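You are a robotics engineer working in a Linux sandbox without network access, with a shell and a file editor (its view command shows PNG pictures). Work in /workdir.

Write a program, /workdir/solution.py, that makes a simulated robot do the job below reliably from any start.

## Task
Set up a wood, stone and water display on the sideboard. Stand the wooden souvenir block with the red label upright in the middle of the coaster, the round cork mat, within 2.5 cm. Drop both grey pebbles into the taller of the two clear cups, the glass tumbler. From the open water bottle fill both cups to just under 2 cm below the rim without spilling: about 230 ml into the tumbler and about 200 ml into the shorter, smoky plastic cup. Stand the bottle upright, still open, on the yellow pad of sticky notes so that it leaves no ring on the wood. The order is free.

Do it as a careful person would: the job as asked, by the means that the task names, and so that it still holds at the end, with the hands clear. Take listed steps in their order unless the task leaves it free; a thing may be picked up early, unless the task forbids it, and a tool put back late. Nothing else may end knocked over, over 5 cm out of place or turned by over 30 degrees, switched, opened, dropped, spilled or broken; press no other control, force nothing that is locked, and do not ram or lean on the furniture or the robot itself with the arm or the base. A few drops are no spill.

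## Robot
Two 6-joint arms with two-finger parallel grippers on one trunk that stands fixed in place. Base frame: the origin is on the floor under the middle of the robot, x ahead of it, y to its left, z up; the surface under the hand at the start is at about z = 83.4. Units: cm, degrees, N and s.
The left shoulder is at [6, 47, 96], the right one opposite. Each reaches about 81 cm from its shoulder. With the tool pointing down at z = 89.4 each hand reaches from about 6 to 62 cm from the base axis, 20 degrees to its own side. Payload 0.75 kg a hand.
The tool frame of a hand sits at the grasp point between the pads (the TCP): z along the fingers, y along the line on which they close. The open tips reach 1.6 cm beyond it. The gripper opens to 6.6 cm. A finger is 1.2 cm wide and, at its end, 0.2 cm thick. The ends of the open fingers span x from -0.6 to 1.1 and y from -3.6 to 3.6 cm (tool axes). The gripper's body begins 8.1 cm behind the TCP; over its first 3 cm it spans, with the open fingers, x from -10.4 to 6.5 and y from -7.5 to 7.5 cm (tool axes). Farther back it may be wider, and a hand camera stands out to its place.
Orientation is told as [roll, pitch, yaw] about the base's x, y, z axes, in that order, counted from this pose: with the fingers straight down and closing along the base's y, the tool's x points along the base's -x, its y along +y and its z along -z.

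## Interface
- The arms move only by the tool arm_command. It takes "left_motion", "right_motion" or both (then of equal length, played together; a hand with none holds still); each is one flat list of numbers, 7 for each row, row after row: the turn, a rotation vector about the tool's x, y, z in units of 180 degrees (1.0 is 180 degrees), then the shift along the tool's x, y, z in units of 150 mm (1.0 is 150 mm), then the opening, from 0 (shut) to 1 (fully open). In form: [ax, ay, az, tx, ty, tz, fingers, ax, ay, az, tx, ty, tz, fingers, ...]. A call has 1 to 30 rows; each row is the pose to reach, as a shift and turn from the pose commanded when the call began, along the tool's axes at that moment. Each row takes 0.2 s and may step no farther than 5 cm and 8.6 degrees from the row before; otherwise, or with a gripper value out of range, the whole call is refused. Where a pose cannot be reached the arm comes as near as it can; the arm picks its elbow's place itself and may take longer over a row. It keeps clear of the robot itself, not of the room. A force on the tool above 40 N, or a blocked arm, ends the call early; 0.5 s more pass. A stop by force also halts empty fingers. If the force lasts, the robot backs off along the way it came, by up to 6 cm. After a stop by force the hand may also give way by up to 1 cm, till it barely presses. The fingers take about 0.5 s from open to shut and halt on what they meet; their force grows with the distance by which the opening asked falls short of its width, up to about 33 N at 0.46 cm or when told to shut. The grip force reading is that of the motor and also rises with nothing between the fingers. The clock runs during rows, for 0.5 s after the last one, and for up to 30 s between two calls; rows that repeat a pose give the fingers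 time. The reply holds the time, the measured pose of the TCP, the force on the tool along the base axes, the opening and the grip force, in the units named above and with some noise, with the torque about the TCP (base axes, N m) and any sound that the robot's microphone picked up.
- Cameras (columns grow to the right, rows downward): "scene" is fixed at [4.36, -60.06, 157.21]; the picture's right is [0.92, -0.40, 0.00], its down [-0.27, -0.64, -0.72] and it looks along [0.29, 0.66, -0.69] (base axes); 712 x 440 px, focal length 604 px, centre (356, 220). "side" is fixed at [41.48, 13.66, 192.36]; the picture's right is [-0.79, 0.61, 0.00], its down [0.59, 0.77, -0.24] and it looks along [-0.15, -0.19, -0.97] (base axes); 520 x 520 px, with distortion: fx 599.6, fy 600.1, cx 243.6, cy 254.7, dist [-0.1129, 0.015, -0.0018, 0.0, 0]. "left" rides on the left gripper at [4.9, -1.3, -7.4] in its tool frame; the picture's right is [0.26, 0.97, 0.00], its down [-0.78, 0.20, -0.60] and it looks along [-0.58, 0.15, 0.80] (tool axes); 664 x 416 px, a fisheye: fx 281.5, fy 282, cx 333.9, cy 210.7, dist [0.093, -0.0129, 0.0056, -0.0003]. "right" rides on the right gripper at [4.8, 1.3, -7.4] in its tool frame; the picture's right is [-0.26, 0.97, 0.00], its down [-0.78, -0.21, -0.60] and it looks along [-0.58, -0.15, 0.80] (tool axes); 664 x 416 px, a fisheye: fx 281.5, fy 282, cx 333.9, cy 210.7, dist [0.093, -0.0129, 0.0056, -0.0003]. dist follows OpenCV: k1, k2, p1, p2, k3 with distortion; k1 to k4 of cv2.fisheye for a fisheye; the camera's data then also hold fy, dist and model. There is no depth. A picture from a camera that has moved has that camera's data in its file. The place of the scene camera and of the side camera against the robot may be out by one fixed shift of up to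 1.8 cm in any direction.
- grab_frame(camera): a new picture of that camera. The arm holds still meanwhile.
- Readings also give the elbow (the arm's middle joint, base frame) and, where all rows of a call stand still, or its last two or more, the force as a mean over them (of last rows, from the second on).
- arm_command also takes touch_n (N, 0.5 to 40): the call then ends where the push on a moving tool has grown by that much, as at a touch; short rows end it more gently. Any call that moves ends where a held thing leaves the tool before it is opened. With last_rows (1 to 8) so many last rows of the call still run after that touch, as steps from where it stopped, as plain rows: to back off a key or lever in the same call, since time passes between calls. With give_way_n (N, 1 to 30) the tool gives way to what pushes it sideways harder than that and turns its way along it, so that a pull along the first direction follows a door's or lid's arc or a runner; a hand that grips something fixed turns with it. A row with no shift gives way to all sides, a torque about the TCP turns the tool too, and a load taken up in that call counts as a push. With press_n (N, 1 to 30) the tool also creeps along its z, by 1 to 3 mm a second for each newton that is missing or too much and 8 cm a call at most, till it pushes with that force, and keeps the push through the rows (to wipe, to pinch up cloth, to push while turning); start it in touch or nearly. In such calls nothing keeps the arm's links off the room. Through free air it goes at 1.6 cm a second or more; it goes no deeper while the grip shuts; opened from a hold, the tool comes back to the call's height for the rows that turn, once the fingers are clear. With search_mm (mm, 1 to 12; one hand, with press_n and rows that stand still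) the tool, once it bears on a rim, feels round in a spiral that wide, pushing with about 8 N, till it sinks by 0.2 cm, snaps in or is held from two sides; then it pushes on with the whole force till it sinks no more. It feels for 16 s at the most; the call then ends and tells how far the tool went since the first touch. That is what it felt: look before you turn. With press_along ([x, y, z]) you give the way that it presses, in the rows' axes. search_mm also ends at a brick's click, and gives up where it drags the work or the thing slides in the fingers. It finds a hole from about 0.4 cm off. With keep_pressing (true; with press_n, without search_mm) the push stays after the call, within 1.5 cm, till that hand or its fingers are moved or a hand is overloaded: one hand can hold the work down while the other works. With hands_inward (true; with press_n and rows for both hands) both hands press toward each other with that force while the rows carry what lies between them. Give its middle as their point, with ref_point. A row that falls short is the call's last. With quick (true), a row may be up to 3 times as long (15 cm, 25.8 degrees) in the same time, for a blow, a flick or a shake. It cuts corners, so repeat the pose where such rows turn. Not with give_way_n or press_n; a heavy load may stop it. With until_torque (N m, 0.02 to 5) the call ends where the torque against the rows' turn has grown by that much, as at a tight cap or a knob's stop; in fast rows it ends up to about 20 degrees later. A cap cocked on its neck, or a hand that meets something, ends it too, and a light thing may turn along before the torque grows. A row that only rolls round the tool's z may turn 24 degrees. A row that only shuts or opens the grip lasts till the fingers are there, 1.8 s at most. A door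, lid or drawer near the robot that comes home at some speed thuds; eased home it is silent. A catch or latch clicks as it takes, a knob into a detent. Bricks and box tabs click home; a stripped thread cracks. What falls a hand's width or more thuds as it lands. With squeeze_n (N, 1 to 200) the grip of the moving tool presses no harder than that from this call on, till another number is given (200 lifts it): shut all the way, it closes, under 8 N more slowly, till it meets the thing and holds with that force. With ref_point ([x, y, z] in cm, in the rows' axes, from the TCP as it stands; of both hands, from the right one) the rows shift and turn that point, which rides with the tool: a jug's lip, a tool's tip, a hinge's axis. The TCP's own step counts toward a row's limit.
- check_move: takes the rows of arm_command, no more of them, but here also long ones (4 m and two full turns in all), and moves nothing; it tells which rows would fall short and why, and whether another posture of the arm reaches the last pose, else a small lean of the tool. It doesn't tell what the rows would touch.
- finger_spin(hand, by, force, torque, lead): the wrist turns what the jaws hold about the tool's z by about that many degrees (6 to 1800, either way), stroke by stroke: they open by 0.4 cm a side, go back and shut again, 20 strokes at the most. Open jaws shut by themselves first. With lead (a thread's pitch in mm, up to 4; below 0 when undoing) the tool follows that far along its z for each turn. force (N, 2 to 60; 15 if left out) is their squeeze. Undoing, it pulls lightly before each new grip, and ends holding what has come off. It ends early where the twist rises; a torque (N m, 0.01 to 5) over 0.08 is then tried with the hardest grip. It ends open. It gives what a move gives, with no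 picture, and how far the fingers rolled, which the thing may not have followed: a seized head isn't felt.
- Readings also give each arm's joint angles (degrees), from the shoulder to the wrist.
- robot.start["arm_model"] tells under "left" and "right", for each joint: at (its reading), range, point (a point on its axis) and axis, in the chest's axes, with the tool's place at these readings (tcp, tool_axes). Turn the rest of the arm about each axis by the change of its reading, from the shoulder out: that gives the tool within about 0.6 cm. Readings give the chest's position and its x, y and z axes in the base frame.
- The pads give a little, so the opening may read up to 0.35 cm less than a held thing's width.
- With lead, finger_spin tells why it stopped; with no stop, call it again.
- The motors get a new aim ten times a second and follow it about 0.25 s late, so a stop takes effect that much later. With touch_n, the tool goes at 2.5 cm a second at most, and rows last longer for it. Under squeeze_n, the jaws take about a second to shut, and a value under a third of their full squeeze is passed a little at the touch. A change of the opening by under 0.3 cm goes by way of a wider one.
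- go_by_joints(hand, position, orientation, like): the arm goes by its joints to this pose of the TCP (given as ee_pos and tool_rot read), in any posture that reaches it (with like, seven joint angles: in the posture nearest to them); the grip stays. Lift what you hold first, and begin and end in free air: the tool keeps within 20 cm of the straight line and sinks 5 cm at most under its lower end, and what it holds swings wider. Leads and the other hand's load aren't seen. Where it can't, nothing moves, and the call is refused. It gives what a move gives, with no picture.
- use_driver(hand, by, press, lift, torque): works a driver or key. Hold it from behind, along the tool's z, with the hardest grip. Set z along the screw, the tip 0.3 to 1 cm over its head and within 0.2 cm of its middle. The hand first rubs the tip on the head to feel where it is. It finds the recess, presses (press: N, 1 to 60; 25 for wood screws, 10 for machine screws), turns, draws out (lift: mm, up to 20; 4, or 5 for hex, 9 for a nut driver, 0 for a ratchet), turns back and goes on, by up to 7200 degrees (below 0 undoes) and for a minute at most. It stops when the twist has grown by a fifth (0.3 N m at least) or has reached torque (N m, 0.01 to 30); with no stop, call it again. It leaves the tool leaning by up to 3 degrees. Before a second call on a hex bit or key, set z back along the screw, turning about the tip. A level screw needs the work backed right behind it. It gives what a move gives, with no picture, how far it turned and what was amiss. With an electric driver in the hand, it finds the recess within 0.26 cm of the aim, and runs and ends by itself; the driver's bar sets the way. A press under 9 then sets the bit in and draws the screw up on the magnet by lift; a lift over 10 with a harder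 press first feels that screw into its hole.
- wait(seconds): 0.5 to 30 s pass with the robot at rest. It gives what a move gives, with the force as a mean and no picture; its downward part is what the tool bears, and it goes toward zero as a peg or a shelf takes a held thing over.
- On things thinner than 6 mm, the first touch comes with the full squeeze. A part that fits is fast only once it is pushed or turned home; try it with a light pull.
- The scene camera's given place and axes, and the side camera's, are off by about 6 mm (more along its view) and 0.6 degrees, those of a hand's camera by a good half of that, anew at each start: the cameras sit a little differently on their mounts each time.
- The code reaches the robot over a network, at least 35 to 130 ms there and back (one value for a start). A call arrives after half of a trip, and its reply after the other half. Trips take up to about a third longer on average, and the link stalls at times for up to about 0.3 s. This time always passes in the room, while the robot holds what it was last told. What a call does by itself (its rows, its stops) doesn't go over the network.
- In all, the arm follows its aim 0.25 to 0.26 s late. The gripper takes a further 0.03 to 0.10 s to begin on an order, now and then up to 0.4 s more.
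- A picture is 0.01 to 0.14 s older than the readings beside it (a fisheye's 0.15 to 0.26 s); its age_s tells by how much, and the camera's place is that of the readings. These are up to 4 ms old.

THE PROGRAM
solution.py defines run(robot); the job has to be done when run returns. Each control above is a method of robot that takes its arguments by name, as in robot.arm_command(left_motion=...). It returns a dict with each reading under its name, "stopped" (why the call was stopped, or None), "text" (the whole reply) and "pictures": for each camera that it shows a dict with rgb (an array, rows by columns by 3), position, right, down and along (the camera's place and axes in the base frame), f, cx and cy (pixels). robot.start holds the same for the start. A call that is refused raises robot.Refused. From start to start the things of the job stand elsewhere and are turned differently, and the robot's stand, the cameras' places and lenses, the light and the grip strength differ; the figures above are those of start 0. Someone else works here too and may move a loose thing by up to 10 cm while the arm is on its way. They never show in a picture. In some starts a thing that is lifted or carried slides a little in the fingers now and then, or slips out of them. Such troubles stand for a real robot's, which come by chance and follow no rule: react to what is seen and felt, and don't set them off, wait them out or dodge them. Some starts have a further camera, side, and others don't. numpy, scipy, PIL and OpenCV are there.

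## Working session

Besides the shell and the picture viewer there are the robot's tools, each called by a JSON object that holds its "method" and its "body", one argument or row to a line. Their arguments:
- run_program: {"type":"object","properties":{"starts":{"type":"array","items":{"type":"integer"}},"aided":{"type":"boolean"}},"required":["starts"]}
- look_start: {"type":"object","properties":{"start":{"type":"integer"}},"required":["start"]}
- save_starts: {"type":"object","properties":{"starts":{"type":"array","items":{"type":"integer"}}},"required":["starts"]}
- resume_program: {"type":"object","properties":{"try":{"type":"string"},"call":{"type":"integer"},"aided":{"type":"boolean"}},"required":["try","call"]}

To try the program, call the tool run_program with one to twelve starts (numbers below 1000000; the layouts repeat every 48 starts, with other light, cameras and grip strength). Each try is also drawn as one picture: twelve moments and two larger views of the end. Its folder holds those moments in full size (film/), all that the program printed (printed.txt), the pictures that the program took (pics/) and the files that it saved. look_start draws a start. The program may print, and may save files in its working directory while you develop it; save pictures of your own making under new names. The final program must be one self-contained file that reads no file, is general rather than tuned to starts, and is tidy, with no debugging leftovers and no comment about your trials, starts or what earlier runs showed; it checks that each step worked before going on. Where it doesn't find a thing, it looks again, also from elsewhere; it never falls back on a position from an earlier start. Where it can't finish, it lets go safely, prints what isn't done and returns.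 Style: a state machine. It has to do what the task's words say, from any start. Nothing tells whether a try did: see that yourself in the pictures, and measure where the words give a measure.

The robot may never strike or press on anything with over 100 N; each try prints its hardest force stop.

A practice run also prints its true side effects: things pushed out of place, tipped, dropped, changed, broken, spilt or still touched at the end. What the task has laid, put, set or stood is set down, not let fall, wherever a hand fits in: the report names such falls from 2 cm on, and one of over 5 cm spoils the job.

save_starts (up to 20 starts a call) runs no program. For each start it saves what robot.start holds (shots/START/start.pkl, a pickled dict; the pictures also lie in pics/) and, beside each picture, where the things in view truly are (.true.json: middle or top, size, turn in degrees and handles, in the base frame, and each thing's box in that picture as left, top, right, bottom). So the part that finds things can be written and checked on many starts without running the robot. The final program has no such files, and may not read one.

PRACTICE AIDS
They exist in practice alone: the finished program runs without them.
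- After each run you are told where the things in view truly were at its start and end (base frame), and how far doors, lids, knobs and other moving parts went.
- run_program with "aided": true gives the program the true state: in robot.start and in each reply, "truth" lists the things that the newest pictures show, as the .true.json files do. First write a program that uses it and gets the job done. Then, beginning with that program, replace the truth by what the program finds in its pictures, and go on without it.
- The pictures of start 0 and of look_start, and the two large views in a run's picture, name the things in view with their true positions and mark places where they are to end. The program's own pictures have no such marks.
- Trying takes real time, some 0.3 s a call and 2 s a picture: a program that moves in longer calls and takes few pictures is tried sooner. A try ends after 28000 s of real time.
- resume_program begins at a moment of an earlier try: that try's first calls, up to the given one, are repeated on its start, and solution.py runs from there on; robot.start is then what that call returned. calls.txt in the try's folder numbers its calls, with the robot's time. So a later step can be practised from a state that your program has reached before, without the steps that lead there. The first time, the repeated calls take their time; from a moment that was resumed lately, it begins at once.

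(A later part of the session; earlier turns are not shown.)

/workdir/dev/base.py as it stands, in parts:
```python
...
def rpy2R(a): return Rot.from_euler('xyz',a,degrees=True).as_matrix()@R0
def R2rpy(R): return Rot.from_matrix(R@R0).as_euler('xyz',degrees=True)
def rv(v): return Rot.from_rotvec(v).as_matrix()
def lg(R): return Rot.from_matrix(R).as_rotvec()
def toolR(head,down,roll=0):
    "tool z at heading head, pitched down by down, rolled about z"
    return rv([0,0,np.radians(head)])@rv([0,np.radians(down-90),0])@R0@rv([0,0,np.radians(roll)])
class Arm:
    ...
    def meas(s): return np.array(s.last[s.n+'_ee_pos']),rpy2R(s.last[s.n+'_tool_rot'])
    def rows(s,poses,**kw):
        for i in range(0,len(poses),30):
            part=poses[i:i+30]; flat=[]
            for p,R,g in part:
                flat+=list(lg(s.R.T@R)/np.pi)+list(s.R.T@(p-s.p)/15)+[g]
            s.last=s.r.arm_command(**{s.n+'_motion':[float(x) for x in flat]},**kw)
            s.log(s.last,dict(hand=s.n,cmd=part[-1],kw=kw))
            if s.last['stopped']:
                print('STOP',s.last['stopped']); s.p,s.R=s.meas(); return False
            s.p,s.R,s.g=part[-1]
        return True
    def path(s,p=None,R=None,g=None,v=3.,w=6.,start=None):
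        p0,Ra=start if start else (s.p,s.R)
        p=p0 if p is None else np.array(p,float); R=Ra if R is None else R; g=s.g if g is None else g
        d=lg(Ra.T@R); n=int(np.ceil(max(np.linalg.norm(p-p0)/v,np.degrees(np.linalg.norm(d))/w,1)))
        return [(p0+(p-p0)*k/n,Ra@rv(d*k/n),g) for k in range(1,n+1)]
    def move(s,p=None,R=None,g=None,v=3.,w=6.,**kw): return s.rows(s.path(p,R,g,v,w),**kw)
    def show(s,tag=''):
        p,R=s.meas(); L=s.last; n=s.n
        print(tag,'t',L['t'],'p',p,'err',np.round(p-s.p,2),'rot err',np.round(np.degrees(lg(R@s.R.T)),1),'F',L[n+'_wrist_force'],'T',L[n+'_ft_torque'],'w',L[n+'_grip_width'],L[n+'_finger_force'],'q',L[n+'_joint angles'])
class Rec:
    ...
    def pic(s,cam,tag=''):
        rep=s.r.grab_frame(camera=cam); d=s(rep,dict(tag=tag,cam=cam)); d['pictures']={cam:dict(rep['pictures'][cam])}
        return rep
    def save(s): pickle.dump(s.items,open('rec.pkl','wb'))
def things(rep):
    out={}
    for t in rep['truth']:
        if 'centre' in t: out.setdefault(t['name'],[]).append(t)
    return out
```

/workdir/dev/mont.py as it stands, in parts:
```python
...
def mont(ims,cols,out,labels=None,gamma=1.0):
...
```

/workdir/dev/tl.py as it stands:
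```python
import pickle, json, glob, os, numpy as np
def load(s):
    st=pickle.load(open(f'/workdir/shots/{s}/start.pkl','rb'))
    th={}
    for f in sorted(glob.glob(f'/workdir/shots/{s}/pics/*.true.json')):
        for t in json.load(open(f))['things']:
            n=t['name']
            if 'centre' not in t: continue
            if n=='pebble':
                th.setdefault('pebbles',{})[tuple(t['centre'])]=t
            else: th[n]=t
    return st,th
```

```bash
cd /workdir; cat > dev/e2.py <<'E'
def run(robot):
    rec=Rec(robot)
    try:
        r=Arm(robot,'right',rec); l=Arm(robot,'left',rec)
        def settle(a,p,R,n=2):
            for _ in range(n):
                pm,Rm=a.meas(); a.move(a.p+(p-pm),R@Rm.T@a.R)
        bot=np.array([41,-31.5,83.4]); head=24.
        u=np.array([np.cos(np.radians(head)),np.sin(np.radians(head)),0]); v=np.array([-u[1],u[0],0])
        R=toolR(head,20)
        r.move([30,-40,118]); r.move(bot-u*8+[0,0,17],R)
        p=bot+v*.2+[0,0,16.5]; r.move(p,v=1.5); settle(r,p,R); r.show('cone'); rec.pic('right','cone')
        p=bot+v*.2+[0,0,11.5]; r.move(r.p-[0,0,5],v=.7); settle(r,p,R); r.show('down'); rep=rec.pic('right','down'); print(things(rep)['water bottle'])
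        r.move(g=0.); r.show('shut'); rep=rec.pic('right','shut'); print(things(rep)['water bottle'])
        r.move(r.p+[0,0,8],v=1); r.show('lift'); rep=rec.pic('right','lift'); print(things(rep)['water bottle'])
        l.move([26,25,112],toolR(-60,75)); l.move([23,3,102],toolR(-70,60)); l.show('left'); rec.pic('left','empty')
        print(rep['truth'][0])
    finally: rec.save()
E
cat dev/base.py dev/e2.py > solution.py
```

```text
(no output)
```

{"method": "run_program", "body": {
  "starts": [2],
  "aided": true
}}

```text
start 2: the program ran to its end; ended at 21 s after 17 calls; force stops 0; side effects: water is still touched; picture: runs/005_start2/film.png
truly, at the start (base frame, cm): wooden souvenir block middle [37.5, -4.0, 89.7], turned -90.0 degrees; coaster top [31.8, 14.3, 84.0], turned 135.0 degrees; pebble middle [33.6, -25.3, 84.1], turned 179.0 degrees; tumbler middle [30.2, -15.6, 88.0], turned 93.0 degrees; pebble middle [50.9, -22.8, 84.1], turned 171.0 degrees; water bottle middle [41.0, -31.5, 94.1], turned 73.0 degrees; clear pen cup middle [47.6, -10.4, 87.2], turned -127.0 degrees; sticky notes middle [52.5, -34.8, 83.9], turned -63.0 degrees; right light bar button middle [52.2, -49.3, 95.6], slid to -0.0 (shut 0.0, open 0.3); model ship middle [45.3, 68.0, 103.6], turned -90.0 degrees; lid middle [47.0, -43.4, 84.1], turned -90.0 degrees; forest picture block middle [39.5, 59.7, 87.4], turned -90.0 degrees; keepsake chest lid middle [50.4, 16.4, 95.4], turned to -0.0 degrees (shut 0.0, open 92.0); camera middle [48.5, 12.0, 101.1], turned -90.0 degrees
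truly, at the end (base frame, cm): wooden souvenir block middle [37.5, -4.0, 89.7], turned -90.0 degrees; coaster top [31.8, 14.3, 84.0], turned 135.0 degrees; pebble middle [33.6, -25.3, 84.1], turned 179.0 degrees; tumbler middle [30.2, -15.6, 88.0], turned 93.0 degrees; pebble middle [50.9, -22.8, 84.1], turned 171.0 degrees; water bottle middle [43.0, -31.2, 100.5], turned 65.0 degrees; clear pen cup middle [47.6, -10.4, 87.2], turned -127.0 degrees; sticky notes middle [52.5, -34.8, 83.9], turned -63.0 degrees; right light bar button middle [52.2, -49.3, 95.6], slid to -0.0 (shut 0.0, open 0.3); lid middle [47.0, -43.4, 84.1], turned -90.0 degrees; coaster middle [31.8, 14.3, 83.7], turned 135.0 degrees; camera middle [48.5, 12.0, 101.1], turned -90.0 degrees; brass trophy middle [50.0, 0.7, 93.1], turned -90.0 degrees; keepsake chest lid middle [50.4, 16.4, 95.4], turned to -0.0 degrees (shut 0.0, open 92.0); keepsake chest drawer middle [48.6, 16.4, 85.7], slid to 0.0 (shut 0.0, open 9.0); keepsake chest middle [50.7, 16.4, 89.0], turned -90.0 degrees
truly, parts that move: right light bar button slides from 0 (shut) to 3 (open) mm: -0 at the start, -0 to -0 on the way, -0 at the end; keepsake chest lid turns from 0 (shut) to 92 (open) degrees: -0 at the start, -0 to -0 on the way, -0 at the end; keepsake chest drawer slides from 0 (shut) to 90 (open) mm: 0 at the start, 0 to 0 on the way, 0 at the end
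cone t 7.4 p [ 40.47 -31.82  98.58] err [-14.58  -7.99   1.83] rot err [-2.6 11.2 -2.7] F [-10.2, -6.5, 1.3] T [-0.16, 0.36, 0.04] w 6.61 0.1 q [23.7, -15.9, 0.0, 150.3, -0.1, -24.2, 0.3]
down t 11.2 p [ 41.14 -31.47  94.57] err [-15.19  -8.23   1.51] rot err [-2.6 11.4 -2.5] F [-9.0, -5.3, -2.3] T [0.14, -0.4, 0.01] w 6.61 0.2 q [24.0, -5.8, 0.0, 151.7, 0.6, -35.2, -0.3]
[{'name': 'water bottle', 'centre': [41.4, -31.5, 94.2], 'size': [6.4, 6.4, 21.3], 'yaw': 65.0, 'tilt': 2, 'foot_top_z': [83.4, 104.9]}]
shut t 12.7 p [ 41.2  -31.38  94.64] err [-15.13  -8.14   1.58] rot err [-2.8 11.3 -2.6] F [-8.6, -3.9, 0.6] T [0.17, -0.42, 0.12] w 5.93 32.7 q [24.3, -5.7, 0.0, 151.5, 1.3, -35.2, -0.9]
[{'name': 'water bottle', 'centre': [41.5, -31.5, 94.2], 'size': [6.4, 6.4, 21.3], 'yaw': 65.0, 'tilt': 2, 'foot_top_z': [83.4, 104.9]}]
lift t 15.0 p [ 42.64 -31.1  100.61] err [-13.69  -7.86  -0.45] rot err [-4.  13.6 -2.6] F [1.0, 2.6, -18.3] T [0.19, -0.38, -0.01] w 5.92 32.0 q [23.5, -15.8, 0.0, 142.6, 0.1, -13.6, -0.3]
[{'name': 'water bottle', 'centre': [42.9, -31.2, 100.2], 'size': [6.4, 6.4, 21.3], 'yaw': 65.0, 'tilt': 3, 'foot_top_z': [89.3, 111.0]}]
left t 20.5 p [ 22.95   3.52 101.53] err [-0.05  0.52 -0.47] rot err [ 1.3 -0.3 -0. ] F [-4.0, 13.6, -3.1] T [0.41, 0.26, 0.0] w 6.6 0.1 q [68.7, 3.5, 0.0, 99.1, 0.0, 48.5, -1.6]
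{'name': 'wooden souvenir block', 'centre': [37.5, -4.0, 89.7], 'size': [11.8, 5.0, 12.5], 'yaw': -90.0, 'tilt': 0, 'foot_top_z': [83.4, 95.9]}
```

```bash
cd /workdir; python3 - <<'E'
import sys; sys.path.insert(0,'/workdir/dev')
from tl import *; from kin import *; from base import *
np.set_printoptions(precision=2,suppress=True,linewidth=160)
rec=pickle.load(open('runs/005_start2/rec.pkl','rb'))
for r in rec:
    if r['extra'].get('hand')=='right':
        c=r['extra']['cmd']
        print(r['t'],c[0],r['right_ee_pos'],np.degrees(lg(rpy2R(r['right_tool_rot'])@c[1].T)),r['right_joint angles'],[l for l in r['text'].split('\n') if not l.startswith(('left_','right_','chest','t:','right joints'))])
E
```

```text
1.2 [ 30. -40. 118.] [30.33, -39.92, 117.57] [-0.1  0.5  0.1] [16.2, -15.3, 0.0, 83.7, 0.0, 112.7, 16.0] []
4.3 [ 33.69 -34.75 100.4 ] [33.4, -35.21, 102.22] [-1.    4.67 -1.46] [23.7, -42.8, 0.0, 155.4, -16.5, 2.2, 17.7] ["right hand out of reach, approached as far as the arm can: row 13 (row 13: the arm can't take that pose from this posture; short by 1.4 cm and 6.0 degrees)"]
5.3 [ 40.92 -31.32  99.9 ] [33.85, -35.06, 101.46] [-1.42  5.47 -1.25] [23.3, -40.5, 0.0, 155.4, -17.7, 0.8, 18.7] ["right hand out of reach, approached as far as the arm can: row 1 (row 1: the arm can't take that pose from this posture; short by 0.6 cm and 0.0 degrees)"]
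6.0 [ 47.99 -27.57  98.34] [33.86, -35.06, 101.49] [-2.81 10.85 -2.5 ] [23.3, -40.5, 0.0, 155.3, -17.9, 0.8, 18.9] ["right hand out of reach, approached as far as the arm can: row 1 (row 1: the arm can't take that pose from this posture; short by 2.8 cm and 2.0 degrees)"]
7.4 [ 55.05 -23.83  96.75] [40.47, -31.82, 98.58] [-2.62 11.15 -2.73] [23.7, -15.9, 0.0, 150.3, -0.1, -24.2, 0.3] []
9.8 [ 55.05 -23.83  91.75] [40.09, -31.67, 94.31] [-2.36 10.29 -2.51] [24.3, -6.0, 0.0, 154.4, 0.4, -39.1, -0.1] []
10.5 [ 55.87 -23.48  92.34] [40.46, -31.56, 94.18] [-2.58 10.74 -2.08] [23.8, -5.8, 0.0, 153.2, -1.1, -36.8, 0.7] []
11.2 [ 56.33 -23.24  93.06] [41.14, -31.47, 94.57] [-2.56 11.38 -2.49] [24.0, -5.8, 0.0, 151.7, 0.6, -35.2, -0.3] []
12.7 [ 56.33 -23.24  93.06] [41.2, -31.38, 94.64] [-2.78 11.27 -2.57] [24.3, -5.7, 0.0, 151.5, 1.3, -35.2, -0.9] []
15.0 [ 56.33 -23.24 101.06] [42.64, -31.1, 100.61] [-3.95 13.59 -2.62] [23.5, -15.8, 0.0, 142.6, 0.1, -13.6, -0.3] []
```

```bash
cd /workdir
cat >> dev/base.py <<'E'
LIM=np.radians([[-175,175],[-104,70],[2,178],[-175,175],[-105,126],[-175,175]])
def Rz(a): c,s=np.cos(a),np.sin(a); return np.array([[c,-s,0],[s,c,0],[0,0,1]])
def Ry(a): c,s=np.cos(a),np.sin(a); return np.array([[c,0,s],[0,1,0],[-s,0,c]])
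def shoulder(h): return np.array([6.,47 if h=='left' else -47,96])
def SG(h): return np.array([-1,1,1,-1,1,-1]) if h=='left' else np.ones(6)
def fk(h,q):
    q=q*SG(h); A=Rz(q[0])@Ry(q[1]); e=shoulder(h)+A@[5.95,0,30]; A=A@Ry(q[2]); w=e+A[:,2]*30
    R=A@Rz(q[3])@Ry(q[4])@Rz(q[5]); return w+R[:,2]*19.97,R,e,w
def ik(h,p,R,flip):
    w=p-R[:,2]*19.97-shoulder(h); q1=np.arctan2(w[1],w[0]); d=np.linalg.norm(w); a=np.hypot(5.95,30); o=np.arctan2(5.95,30)
    c=(d*d-a*a-900)/(60*a)
    if abs(c)>1: return None
    b=np.arccos(c); q2=np.arctan2(np.hypot(w[0],w[1]),w[2])-np.arctan2(30*np.sin(b),a+30*c)-o; q3=b+o
    M=(Rz(q1)@Ry(q2+q3)).T@R
    q5=flip*np.arccos(np.clip(M[2,2],-1,1)); q4=np.arctan2(flip*M[1,2],flip*M[0,2]); q6=np.arctan2(flip*M[2,1],-flip*M[2,0])
    return np.array([q1,q2,q3,q4,q5,q6])*SG(h)
def go(a,p,R,flip):
    q=np.degrees(ik(a.n,np.array(p,float),R,flip))
    a.last=a.r.go_by_joints(hand=a.n,position=[float(x) for x in p],orientation=[float(x) for x in R2rpy(R)],like=[float(x) for x in np.insert(q,2,0)])
    a.log(a.last,dict(hand=a.n,cmd=(np.array(p,float),R,a.g),kw='joints')); a.p=np.array(p,float); a.R=R
def notes(rep): return [l for l in rep['text'].split('\n') if not l.startswith(('left_','right_','chest','t:','right joints','left joints'))]
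def settle(a,p,R,n=2):
    for _ in range(n):
        pm,Rm=a.meas(); a.move(a.p+(p-pm),R@Rm.T@a.R)
E
sed -i "s/            if s.last\['stopped'\]:/            if notes(s.last): print(notes(s.last))\n            if s.last['stopped'] or 'out of reach' in s.last['text']:/" dev/base.py
cat > dev/e3.py <<'E'
def run(robot):
    rec=Rec(robot)
    try:
        r=Arm(robot,'right',rec); l=Arm(robot,'left',rec)
        bot=np.array([41,-31.5,83.4]); head=24.
        u=np.array([np.cos(np.radians(head)),np.sin(np.radians(head)),0]); v=np.array([-u[1],u[0],0])
        R=toolR(head,10)
        r.move([30,-40,118]); go(r,bot-u*7+[0,0,17],R,-1); r.show('pre')
        p=bot+v*.2+[0,0,16.5]; r.move(p,v=1.5); settle(r,p,R); r.show('cone'); rec.pic('right','cone')
        p=bot+v*.2+[0,0,11]; r.move(r.p-[0,0,5.5],v=.7); settle(r,p,R); r.show('down'); rep=rec.pic('right','down'); print(things(rep)['water bottle'])
        r.move(g=0.); r.show('shut'); rep=rec.pic('right','shut'); print(things(rep)['water bottle'])
        pg,Rg=r.meas(); mouth=Rg.T@(bot+[0,0,21.3]-pg)
        r.move(r.p+[0,0,6],v=1); r.show('lift'); rep=rec.pic('right','lift'); print(things(rep)['water bottle'])
        l.move([26,25,112],toolR(-60,75)); l.move([23,3,102],toolR(-70,60)); l.show('left'); rec.pic('left','empty')
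        tum=np.array([30.2,-15.6,83.4]); h2=36.
        u=np.array([np.cos(np.radians(h2)),np.sin(np.radians(h2)),0]); v=np.array([-u[1],u[0],0])
        def pose(al,back=1.0):
            a=np.radians(al); R=rv(-u*a)@Rz(np.radians(h2-head))@Rg
            lipz=max(12.2,21.3*np.cos(a)+2*np.sin(a)+3)
            m=tum-v*(back+max(0,50-al)*.15)+[0,0,lipz]+1.2*(np.array([0,0,np.sin(a)])-v*np.cos(a))
            return m-R@mouth,R
        for al in (0,20,40,50):
            p,R=pose(al); print(np.degrees(ik('right',p,R,-1))); r.move(p,R,v=1.5,w=4); r.show(al)
        settle(r,p,R)
        for al in range(52,84,2):
            pm,Rm=r.meas(); p1,R1=pose(al)
            r.move(r.p+(p1-p)+.6*(p-pm),R1@R.T@rv(.6*lg(R@Rm.T))@r.R); p,R=p1,R1
            rep=robot.wait(seconds=1.0); r.last=rep; rec(rep,dict(tag='wait')); r.show(al); print(notes(rep))
            rep=rec.pic('left',f'p{al}'); T=things(rep); print(T.get('water bottle'),T.get('tumbler'))
            if al%6==0: rec.pic('right',f'r{al}'); rec.pic('scene',f's{al}')
        for al in (60,40):
            p,R=pose(al); r.move(p+[0,0,1.5],R,v=1.5,w=4); r.show(al)
        for c in('left','right','scene','side'): rec.pic(c,'end'+c)
    finally: rec.save()
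E
cat dev/base.py dev/e3.py > solution.py
```

```text
(no output)
```

{"method": "run_program", "body": {
  "starts": [2],
  "aided": true
}}

```text
start 2: the program ran to its end; ended at 69 s after 87 calls; force stops 0; side effects: water tipped; water is still touched; picture: runs/006_start2/film.png
truly, at the start (base frame, cm): wooden souvenir block middle [37.5, -4.0, 89.7], turned -90.0 degrees; coaster top [31.8, 14.3, 84.0], turned 135.0 degrees; pebble middle [33.6, -25.3, 84.1], turned 179.0 degrees; tumbler middle [30.2, -15.6, 88.0], turned 93.0 degrees; pebble middle [50.9, -22.8, 84.1], turned 171.0 degrees; water bottle middle [41.0, -31.5, 94.1], turned 73.0 degrees; clear pen cup middle [47.6, -10.4, 87.2], turned -127.0 degrees; sticky notes middle [52.5, -34.8, 83.9], turned -63.0 degrees; right light bar button middle [52.2, -49.3, 95.6], slid to -0.0 (shut 0.0, open 0.3); model ship middle [45.3, 68.0, 103.6], turned -90.0 degrees; lid middle [47.0, -43.4, 84.1], turned -90.0 degrees; forest picture block middle [39.5, 59.7, 87.4], turned -90.0 degrees; keepsake chest lid middle [50.4, 16.4, 95.4], turned to -0.0 degrees (shut 0.0, open 92.0); camera middle [48.5, 12.0, 101.1], turned -90.0 degrees
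truly, at the end (base frame, cm): wooden souvenir block middle [37.5, -4.0, 89.7], turned -90.0 degrees; coaster top [31.8, 14.3, 84.0], turned 135.0 degrees; pebble middle [33.6, -25.3, 84.1], turned 179.0 degrees; tumbler middle [30.2, -15.6, 88.0], turned 93.0 degrees; pebble middle [50.9, -22.8, 84.1], turned 171.0 degrees; water bottle middle [35.8, -24.4, 96.1], turned 79.0 degrees; clear pen cup middle [47.6, -10.4, 87.2], turned -127.0 degrees; sticky notes middle [52.5, -34.8, 83.9], turned -63.0 degrees; coaster middle [31.8, 14.3, 83.7], turned 135.0 degrees; lid middle [47.0, -43.4, 84.1], turned -90.0 degrees; camera middle [48.5, 12.0, 101.1], turned -90.0 degrees; brass trophy middle [50.0, 0.7, 93.1], turned -90.0 degrees; right light bar button middle [52.2, -49.3, 95.6], slid to -0.0 (shut 0.0, open 0.3); keepsake chest lid middle [50.4, 16.4, 95.4], turned to -0.0 degrees (shut 0.0, open 92.0); keepsake chest drawer middle [48.6, 16.4, 85.7], slid to 0.0 (shut 0.0, open 9.0); keepsake chest middle [50.7, 16.4, 89.0], turned -90.0 degrees
truly, parts that move: right light bar button slides from 0 (shut) to 3 (open) mm: -0 at the start, -0 to -0 on the way, -0 at the end; keepsake chest lid turns from 0 (shut) to 92 (open) degrees: -0 at the start, -0 to -0 on the way, -0 at the end; keepsake chest drawer slides from 0 (shut) to 90 (open) mm: 0 at the start, 0 to 0 on the way, 0 at the end
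 0.0, 155.5, 19.4, -75.3, -78.0]
[]
[{'name': 'water bottle', 'centre': [37.0, -25.3, 92.9], 'size': [6.4, 6.4, 21.3], 'yaw': 55.0, 'tilt': 74, 'foot_top_z': [85.6, 100.2]}] [{'name': 'tumbler', 'centre': [30.2, -15.6, 88.0], 'size': [8.0, 7.8, 9.2], 'yaw': 93.0, 'tilt': 0, 'foot_top_z': [83.4, 92.6]}]
76 t 58.2 p [ 36.84 -24.85  93.58] err [-0.3  -0.24 -1.78] rot err [-1.8  2.6 -0.1] F [2.4, 0.6, -17.4] T [0.12, 0.08, 0.01] w 5.86 32.9 q [45.7, 12.1, 0.0, 155.5, 20.1, -74.9, -81.0]
[]
[{'name': 'water bottle', 'centre': [37.1, -25.4, 93.6], 'size': [6.4, 6.4, 21.3], 'yaw': 52.0, 'tilt': 76, 'foot_top_z': [86.7, 100.5]}] [{'name': 'tumbler', 'centre': [30.2, -15.6, 88.0], 'size': [8.0, 7.8, 9.2], 'yaw': 93.0, 'tilt': 0, 'foot_top_z': [83.4, 92.6]}]
78 t 60.5 p [ 36.93 -24.82  94.22] err [-0.24 -0.2  -1.72] rot err [-1.3  2.6 -0.2] F [-0.6, -0.8, -17.9] T [0.28, -0.21, 0.01] w 5.86 32.7 q [45.7, 11.1, 0.0, 155.4, 20.1, -74.7, -82.5]
[]
[{'name': 'water bottle', 'centre': [37.2, -25.4, 94.3], 'size': [6.4, 6.4, 21.3], 'yaw': 51.0, 'tilt': 78, 'foot_top_z': [87.6, 100.9]}] [{'name': 'tumbler', 'centre': [30.2, -15.6, 88.0], 'size': [8.0, 7.8, 9.2], 'yaw': 93.0, 'tilt': 0, 'foot_top_z': [83.4, 92.6]}]
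80 t 62.9 p [ 36.95 -24.81  94.77] err [-0.21 -0.14 -1.6 ] rot err [-1.4  2.4  0. ] F [2.5, 4.1, -16.4] T [0.13, 0.16, -0.05] w 5.86 32.8 q [45.2, 10.1, 0.0, 155.4, 19.3, -74.3, -85.0]
[]
[{'name': 'water bottle', 'centre': [37.3, -25.3, 94.8], 'size': [6.4, 6.4, 21.3], 'yaw': 49.0, 'tilt': 80, 'foot_top_z': [88.5, 101.1]}] [{'name': 'tumbler', 'centre': [30.2, -15.6, 88.0], 'size': [8.0, 7.8, 9.2], 'yaw': 93.0, 'tilt': 0, 'foot_top_z': [83.4, 92.6]}]
82 t 65.2 p [ 37.02 -24.84  95.08] err [-0.12 -0.11 -1.6 ] rot err [-1.3  2.2  0.1] F [1.2, 4.1, -18.8] T [0.27, -0.17, -0.1] w 5.86 32.5 q [45.2, 9.6, 0.0, 155.4, 19.3, -74.3, -87.1]
[]
[{'name': 'water bottle', 'centre': [37.3, -25.3, 95.1], 'size': [6.4, 6.4, 21.3], 'yaw': 46.0, 'tilt': 82, 'foot_top_z': [89.2, 101.0]}] [{'name': 'tumbler', 'centre': [30.2, -15.6, 88.0], 'size': [8.0, 7.8, 9.2], 'yaw': 93.0, 'tilt': 0, 'foot_top_z': [83.4, 92.6]}]
60 t 67.0 p [ 36.3  -24.3   94.38] err [-0.04 -0.19 -1.47] rot err [-1.5  1.5 -0.3] F [6.4, 4.2, -19.4] T [0.26, -0.34, 0.02] w 5.86 32.2 q [47.1, 5.6, 0.0, 155.4, 21.9, -64.9, -68.1]
40 t 68.6 p [ 35.62 -23.95  96.2 ] err [-0.38 -0.31 -1.89] rot err [-2.2  2.2 -0.3] F [-2.4, -0.4, -18.7] T [0.17, -0.29, -0.01] w 5.86 32.6 q [46.8, -3.7, 0.0, 155.2, 21.7, -52.1, -51.7]
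```

```bash
cd /workdir; sed -e "s/'name': //; s/'size': [^]]*], //g; s/\[{'name': 'tumbler.*//" runs/006_start2/printed.txt | grep -v '^\[\]' | cut -c1-210 | head -60; python3 - <<'E'
import sys; sys.path.insert(0,'/workdir/dev')
from tl import *; from mont import *
rec=pickle.load(open('runs/006_start2/rec.pkl','rb'))
P={r['extra']['tag']:list(r['pictures'].values())[0]['rgb'][:,:,::-1] for r in rec if r['pictures']}
k=['down','lift','p60','p72','p82','endleft','r72','s72']
mont([P[i] for i in k],2,'v/a.png',k,.8)
E
```

```text
pre t 4.8 p [ 34.68 -34.27  99.82] err [ 0.07  0.08 -0.58] rot err [-0.5  1.3  0.2] F [11.2, 7.0, -2.3] T [-0.16, 0.41, -0.02] w 6.61 0.1 q [23.4, -28.8, 0.0, 164.3, -1.3, -34.0, 1.0]
cone t 7.8 p [ 40.95 -31.16  99.99] err [-0.25 -0.08 -0.64] rot err [-0.6  1.  -0.2] F [-7.1, -2.0, 3.0] T [-0.16, 0.4, -0.07] w 6.61 0.1 q [24.8, -11.8, 0.0, 152.5, 1.3, -40.9, -1.3]
down t 11.4 p [ 40.89 -31.3   94.28] err [ 0.03  0.11 -0.08] rot err [-0.2 -0.2  0.1] F [2.5, 2.7, 9.2] T [-0.16, 0.4, -0.12] w 6.61 0.1 q [24.2, 3.1, 0.0, 155.4, 0.0, -58.6, 0.0]
[{'water bottle', 'centre': [41.0, -31.5, 94.1], 'yaw': 73.0, 'tilt': 0, 'foot_top_z': [83.4, 104.7]}]
shut t 12.9 p [ 40.85 -31.25  94.26] err [-0.01  0.16 -0.1 ] rot err [-0.2 -0.2  0.3] F [4.1, 2.3, 0.6] T [0.07, -0.19, 0.16] w 5.87 32.9 q [24.2, 3.1, 0.0, 155.4, -0.2, -58.6, 0.1]
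[{'water bottle', 'centre': [41.0, -31.6, 94.1], 'yaw': 73.0, 'tilt': 0, 'foot_top_z': [83.4, 104.8]}]
lift t 14.7 p [ 40.46 -31.59  98.15] err [-0.4  -0.18 -2.21] rot err [-1.5  3.2  0.1] F [-0.7, 2.5, -20.0] T [0.2, -0.35, -0.06] w 5.86 32.1 q [24.0, -11.2, 0.0, 153.6, -0.4, -38.8, 0.5]
[{'water bottle', 'centre': [40.6, -31.9, 98.0], 'yaw': 73.0, 'tilt': 2, 'foot_top_z': [87.2, 108.8]}]
left t 19.8 p [ 23.05   3.53 101.47] err [ 0.05  0.53 -0.53] rot err [ 1.4 -0.2  0.2] F [-4.9, 12.5, -2.6] T [0.34, 0.26, -0.03] w 6.6 0.0 q [68.6, 3.6, 0.0, 99.2, 0.0, 48.5, -1.5]
[ 41.07685207  -5.59568859 154.70303178   6.06870262 -49.33464063
  -3.0713828 ]
0 t 21.8 p [ 35.64 -23.36  96.79] err [-0.06 -0.13 -0.47] rot err [-0.4  1.  -0.1] F [1.8, 0.9, 5.4] T [-0.16, 0.19, 0.02] w 5.86 32.1 q [40.9, -5.5, 0.0, 154.8, 6.0, -48.3, -2.8]
[ 43.13799897  -5.96739811 154.47529757  13.20815513 -49.68305061
 -27.14809584]
20 t 23.4 p [ 35.85 -23.83  96.62] err [-0.16 -0.18 -0.98] rot err [-0.9  1.7 -0.1] F [-0.1, -1.6, -0.8] T [-0.14, 0.34, 0.04] w 5.86 32.6 q [43.1, -5.3, 0.0, 154.9, 13.4, -48.8, -27.0]
[ 46.41960874  -1.41455173 154.82720854  19.65293162 -56.84494105
 -49.10467585]
40 t 24.9 p [ 35.98 -23.75  96.03] err [-0.02 -0.11 -0.56] rot err [-0.2  1.2 -0.4] F [1.5, 0.1, 5.3] T [-0.16, 0.42, 0.15] w 5.86 32.7 q [46.5, -1.0, 0.0, 154.9, 20.2, -56.1, -48.9]
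[ 48.71726898   2.77422456 154.9064899   22.60046262 -62.51680189
 -58.82572153]
50 t 26.0 p [ 35.75 -23.4   95.09] err [-0.05 -0.03 -0.52] rot err [-0.   1.3  0. ] F [1.4, 2.9, 5.9] T [-0.09, 0.53, -0.07] w 5.87 32.7 q [48.6, 3.1, 0.0, 155.0, 22.6, -61.7, -58.1]
52 t 29.9 p [ 35.86 -23.5   95.68] err [-0.15 -0.09 -0.8 ] rot err [-0.4  1.5 -0.2] F [-1.4, -0.1, 2.9] T [-0.06, 0.5, -0.03] w 5.87 32.7 q [48.8, 3.3, 0.0, 155.0, 22.9, -63.9, -60.3]
[{'water bottle', 'centre': [36.1, -24.0, 95.6], 'yaw': 72.0, 'tilt': 52, 'foot_top_z': [85.4, 105.7]}] 
54 t 32.2 p [ 36.01 -23.6   95.41] err [-0.16 -0.01 -0.65] rot err [-0.3  1.4 -0.1] F [-0.9, 0.4, 5.7] T [-0.12, 0.46, 0.12] w 5.87 32.8 q [48.2, 4.2, 0.0, 155.1, 22.0, -64.9, -61.9]
[{'water bottle', 'centre': [36.3, -24.1, 95.3], 'yaw': 71.0, 'tilt': 54, 'foot_top_z': [85.4, 105.3]}] 
56 t 34.6 p [ 36.23 -23.84  94.99] err [-0.06 -0.04 -0.66] rot err [-0.1  1.3 -0.2] F [-0.2, 1.4, 3.4] T [0.04, 0.33, 0.01] w 5.87 32.4 q [47.4, 5.6, 0.0, 155.1, 21.2, -66.3, -63.0]
[{'water bottle', 'centre': [36.5, -24.3, 95.0], 'yaw': 70.0, 'tilt': 56, 'foot_top_z': [85.2, 104.7]}] 
58 t 36.9 p [ 36.26 -23.93  94.76] err [-0.08  0.01 -0.56] rot err [ 0.   1.3 -0.2] F [0.6, 1.1, 5.8] T [-0.1, 0.51, -0.01] w 5.87 32.5 q [47.4, 6.5, 0.0, 155.2, 21.3, -67.5, -64.8]
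[{'water bottle', 'centre': [36.6, -24.4, 94.7], 'yaw': 68.0, 'tilt': 58, 'foot_top_z': [85.2, 104.2]}] 
60 t 39.2 p [ 36.38 -24.15  94.44] err [-0.05 -0.05 -0.53] rot err [-0.2  1.6 -0.1] F [3.3, 1.3, 4.9] T [-0.13, 0.49, 0.13] w 5.87 32.9 q [46.8, 7.3, 0.0, 155.3, 20.6, -68.1, -66.5]
[{'water bottle', 'centre': [36.7, -24.7, 94.4], 'yaw': 67.0, 'tilt': 60, 'foot_top_z': [85.2, 103.6]}] 
62 t 41.7 p [ 36.46 -24.24  94.05] err [-0.03 -0.04 -0.58] rot err [-0.2  1.2 -0.3] F [1.2, 1.8, 5.5] T [-0.03, 0.52, -0.07] w 5.87 33.1 q [46.8, 9.2, 0.0, 155.4, 20.5, -70.7, -67.9]
[{'water bottle', 'centre': [36.7, -24.8, 94.0], 'yaw': 65.0, 'tilt': 62, 'foot_top_z': [85.1, 103.0]}] 
64 t 44.1 p [ 36.54 -24.41  93.83] err [-0.01 -0.11 -0.52] rot err [-0.3  1.1 -0.1] F [3.3, 0.8, -0.6] T [0.23, -0.18, 0.09] w 5.87 32.7 q [46.3, 10.1, 0.0, 155.5, 19.9, -71.8, -69.4]
[{'water bottle', 'centre': [36.8, -24.9, 93.8], 'yaw': 64.0, 'tilt': 64, 'foot_top_z': [85.1, 102.5]}] 
66 t 46.4 p [ 36.55 -24.5   93.37] err [-0.06 -0.13 -0.65] rot err [-0.2  1.4 -0.2] F [1.5, -0.1, 5.2] T [-0.14, 0.51, 0.05] w 5.87 32.7 q [46.3, 11.6, 0.0, 155.5, 20.0, -73.4, -70.6]
[{'water bottle', 'centre': [36.8, -25.0, 93.4], 'yaw': 62.0, 'tilt': 66, 'foot_top_z': [84.9, 101.8]}] 
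68 t 48.8 p [ 36.54 -24.59  93.1 ] err [-0.16 -0.17 -0.67] rot err [-0.3  1.5 -0.3] F [1.2, -0.9, 5.4] T [-0.13, 0.48, 0.1] w 5.87 32.5 q [46.3, 12.7, 0.0, 155.6, 20.1, -74.6, -72.4]
[{'water bottle', 'centre': [36.8, -25.1, 93.1], 'yaw': 60.0, 'tilt': 68, 'foot_top_z': [84.9, 101.2]}] 
70 t 51.1 p [ 36.59 -24.66  92.83] err [-0.23 -0.19 -0.7 ] rot err [-0.6  1.4 -0.1] F [-3.3, 0.0, 0.5] T [0.23, -0.18, -0.12] w 5.87 32.6 q [46.0, 14.0, 0.0, 155.6, 19.5, -76.2, -74.0]
[{'water bottle', 'centre': [36.9, -25.2, 92.8], 'yaw': 59.0, 'tilt': 70, 'foot_top_z': [85.0, 100.7]}] 
72 t 53.5 p [ 36.69 -24.75  92.76] err [-0.25 -0.23 -1.16] rot err [-1.   1.8 -0. ] F [-1.2, -3.4, -2.0] T [-0.07, 0.4, 0.08] w 5.87 32.7 q [45.7, 14.0, 0.0, 155.5, 19.4, -76.0, -76.1]
[{'water bottle', 'centre': [37.0, -25.3, 92.8], 'yaw': 57.0, 'tilt': 72, 'foot_top_z': [85.2, 100.3]}] 
74 t 55.9 p [ 36.69 -24.73  92.88] err [-0.34 -0.18 -1.68] rot err [-1.3  2.6  0.2] F [0.5, 1.7, -21.6] T [0.31, -0.29, 0.04] w 5.87 32.7 q [45.7, 13.5, 0.0, 155.5, 19.4, -75.3, -78.0]
[{'water bottle', 'centre': [37.0, -25.3, 92.9], 'yaw': 55.0, 'tilt': 74, 'foot_top_z': [85.6, 100.2]}] 
76 t 58.2 p [ 36.84 -24.85  93.58] err [-0.3  -0.24 -1.78] rot err [-1.8  2.6 -0.1] F [2.4, 0.6, -17.4] T [0.12, 0.08, 0.01] w 5.86 32.9 q [45.7, 12.1, 0.0, 155.5, 20.1, -74.9, -81.0]
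[{'water bottle', 'centre': [37.1, -25.4, 93.6], 'yaw': 52.0, 'tilt': 76, 'foot_top_z': [86.7, 100.5]}] 
78 t 60.5 p [ 36.93 -24.82  94.22] err [-0.24 -0.2  -1.72] rot err [-1.3  2.6 -0.2] F [-0.6, -0.8, -17.9] T [0.28, -0.21, 0.01] w 5.86 32.7 q [45.7, 11.1, 0.0, 155.4, 20.1, -74.7, -82.5]
[{'water bottle', 'centre': [37.2, -25.4, 94.3], 'yaw': 51.0, 'tilt': 78, 'foot_top_z': [87.6, 100.9]}] 
80 t 62.9 p [ 36.95 -24.81  94.77] err [-0.21 -0.14 -1.6 ] rot err [-1.4  2.4  0. ] F [2.5, 4.1, -16.4] T [0.13, 0.16, -0.05] w 5.86 32.8 q [45.2, 10.1, 0.0, 155.4, 19.3, -74.3, -85.0]
[{'water bottle', 'centre': [37.3, -25.3, 94.8], 'yaw': 49.0, 'tilt': 80, 'foot_top_z': [88.5, 101.1]}] 
82 t 65.2 p [ 37.02 -24.84  95.08] err [-0.12 -0.11 -1.6 ] rot err [-1.3  2.2  0.1] F [1.2, 4.1, -18.8] T [0.27, -0.17, -0.1] w 5.86 32.5 q [45.2, 9.6, 0.0, 155.4, 19.3, -74.3, -87.1]
[{'water bottle', 'centre': [37.3, -25.3, 95.1], 'yaw': 46.0, 'tilt': 82, 'foot_top_z': [89.2, 101.0]}] 
60 t 67.0 p [ 36.3  -24.3   94.38] err [-0.04 -0.19 -1.47] rot err [-1.5  1.5 -0.3] F [6.4, 4.2, -19.4] T [0.26, -0.34, 0.02] w 5.86 32.2 q [47.1, 5.6, 0.0, 155.4, 21.9, -64.9, -68.1]
40 t 68.6 p [ 35.62 -23.95  96.2 ] err [-0.38 -0.31 -1.89] rot err [-2.2  2.2 -0.3] F [-2.4, -0.4, -18.7] T [0.17, -0.29, -0.01] w 5.86 32.6 q [46.8, -3.7, 0.0, 155.2, 21.7, -52.1, -51.7]
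```

View /workdir/v/a.png

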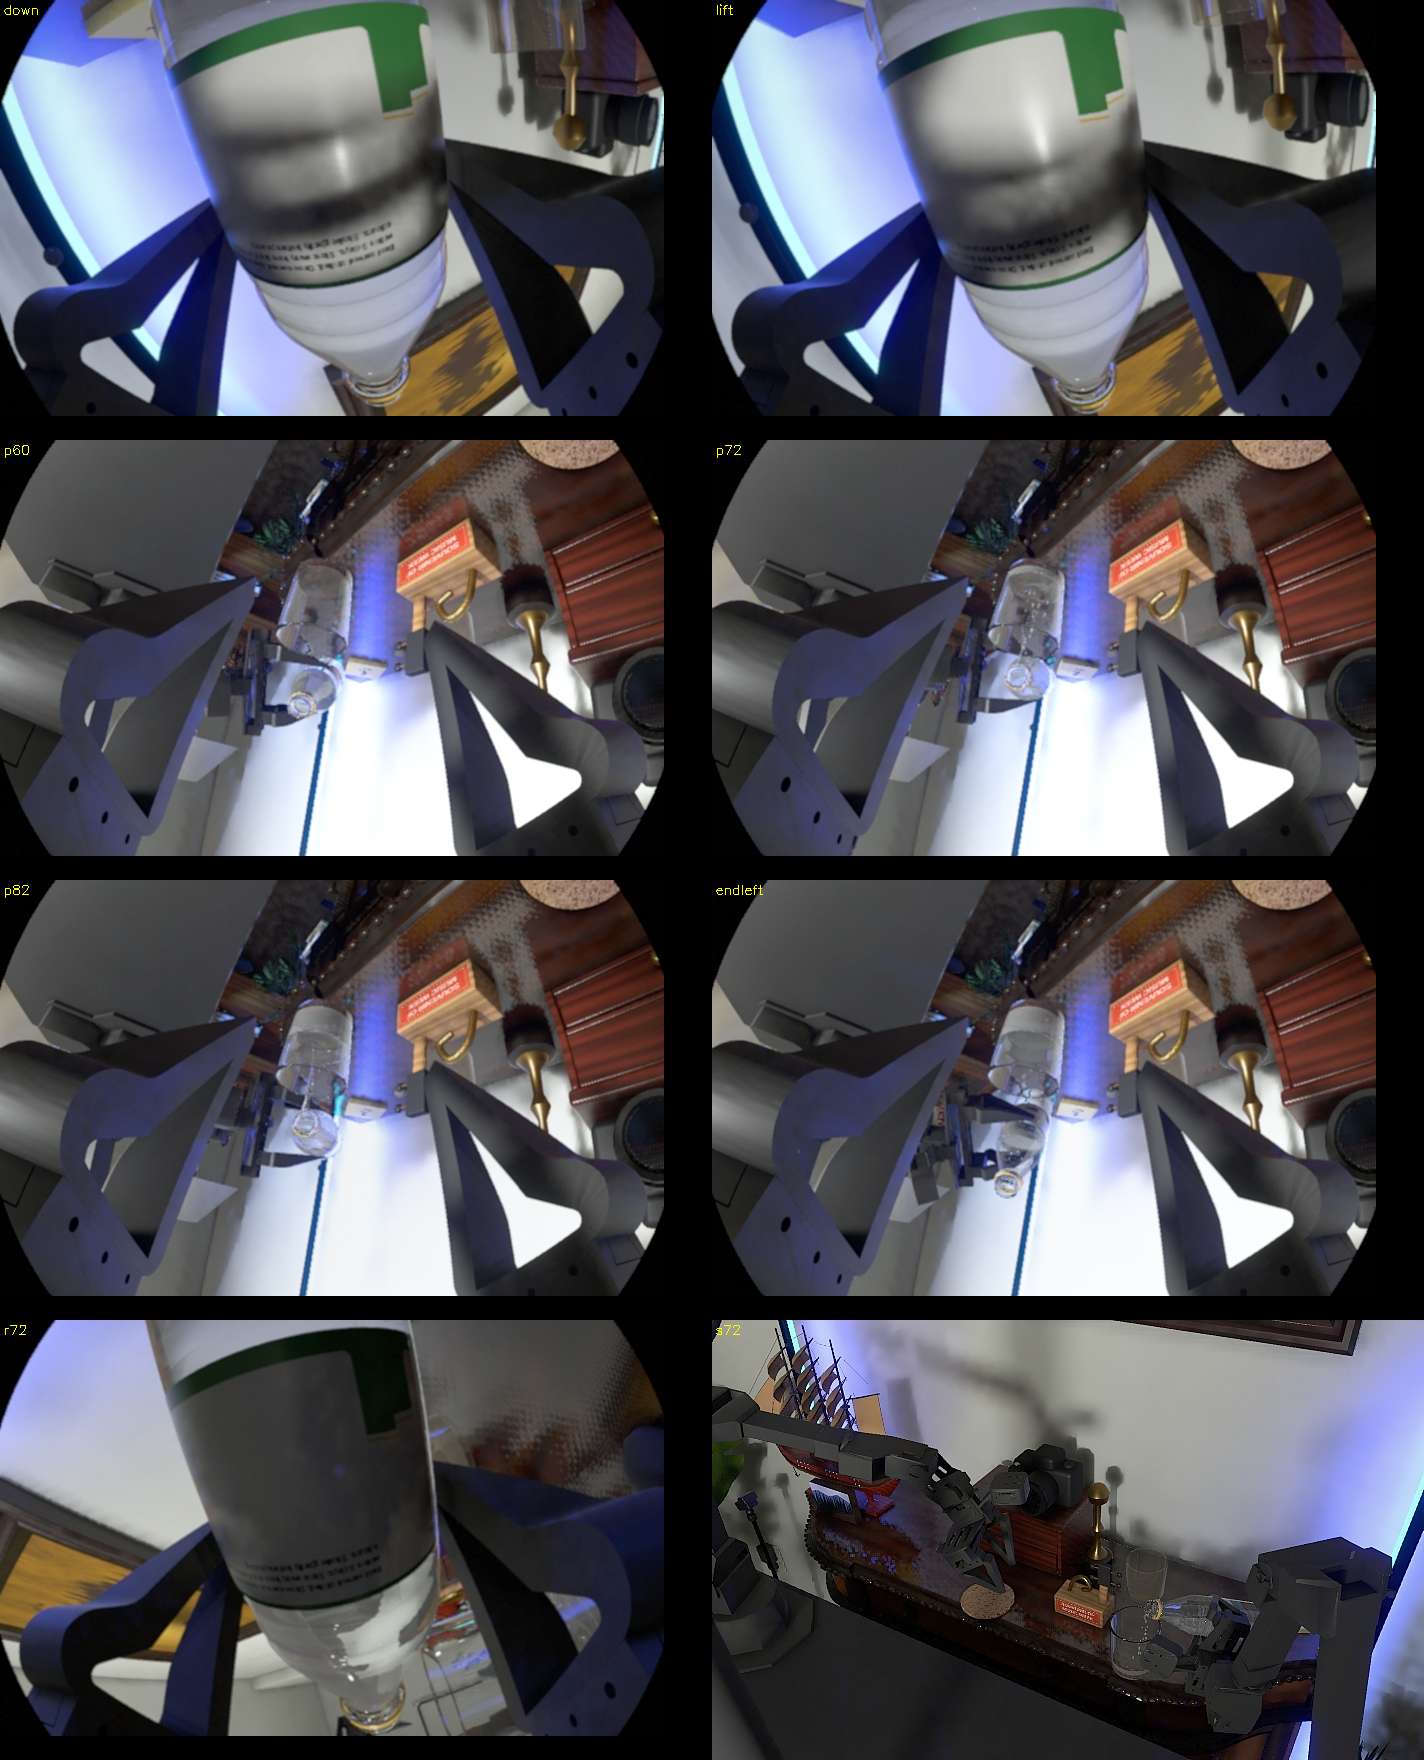

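```bash
cd /workdir; python3 - <<'E'
import sys; sys.path.insert(0,'/workdir/dev')
from tl import *; from mont import *
rec=pickle.load(open('runs/006_start2/rec.pkl','rb'))
P={r['extra']['tag']:list(r['pictures'].values())[0]['rgb'][:,:,::-1] for r in rec if r['pictures']}
k=['empty','p62','p66','p70','p72','p74','p76','p78','p80','endleft']
mont([cv2.resize(P[i][110:290,270:360][::-1,::-1],None,fx=3.3,fy=3.3,interpolation=cv2.INTER_CUBIC) for i in k],5,'v/a.png',k,.9)
E
```

```text
(no output)
```

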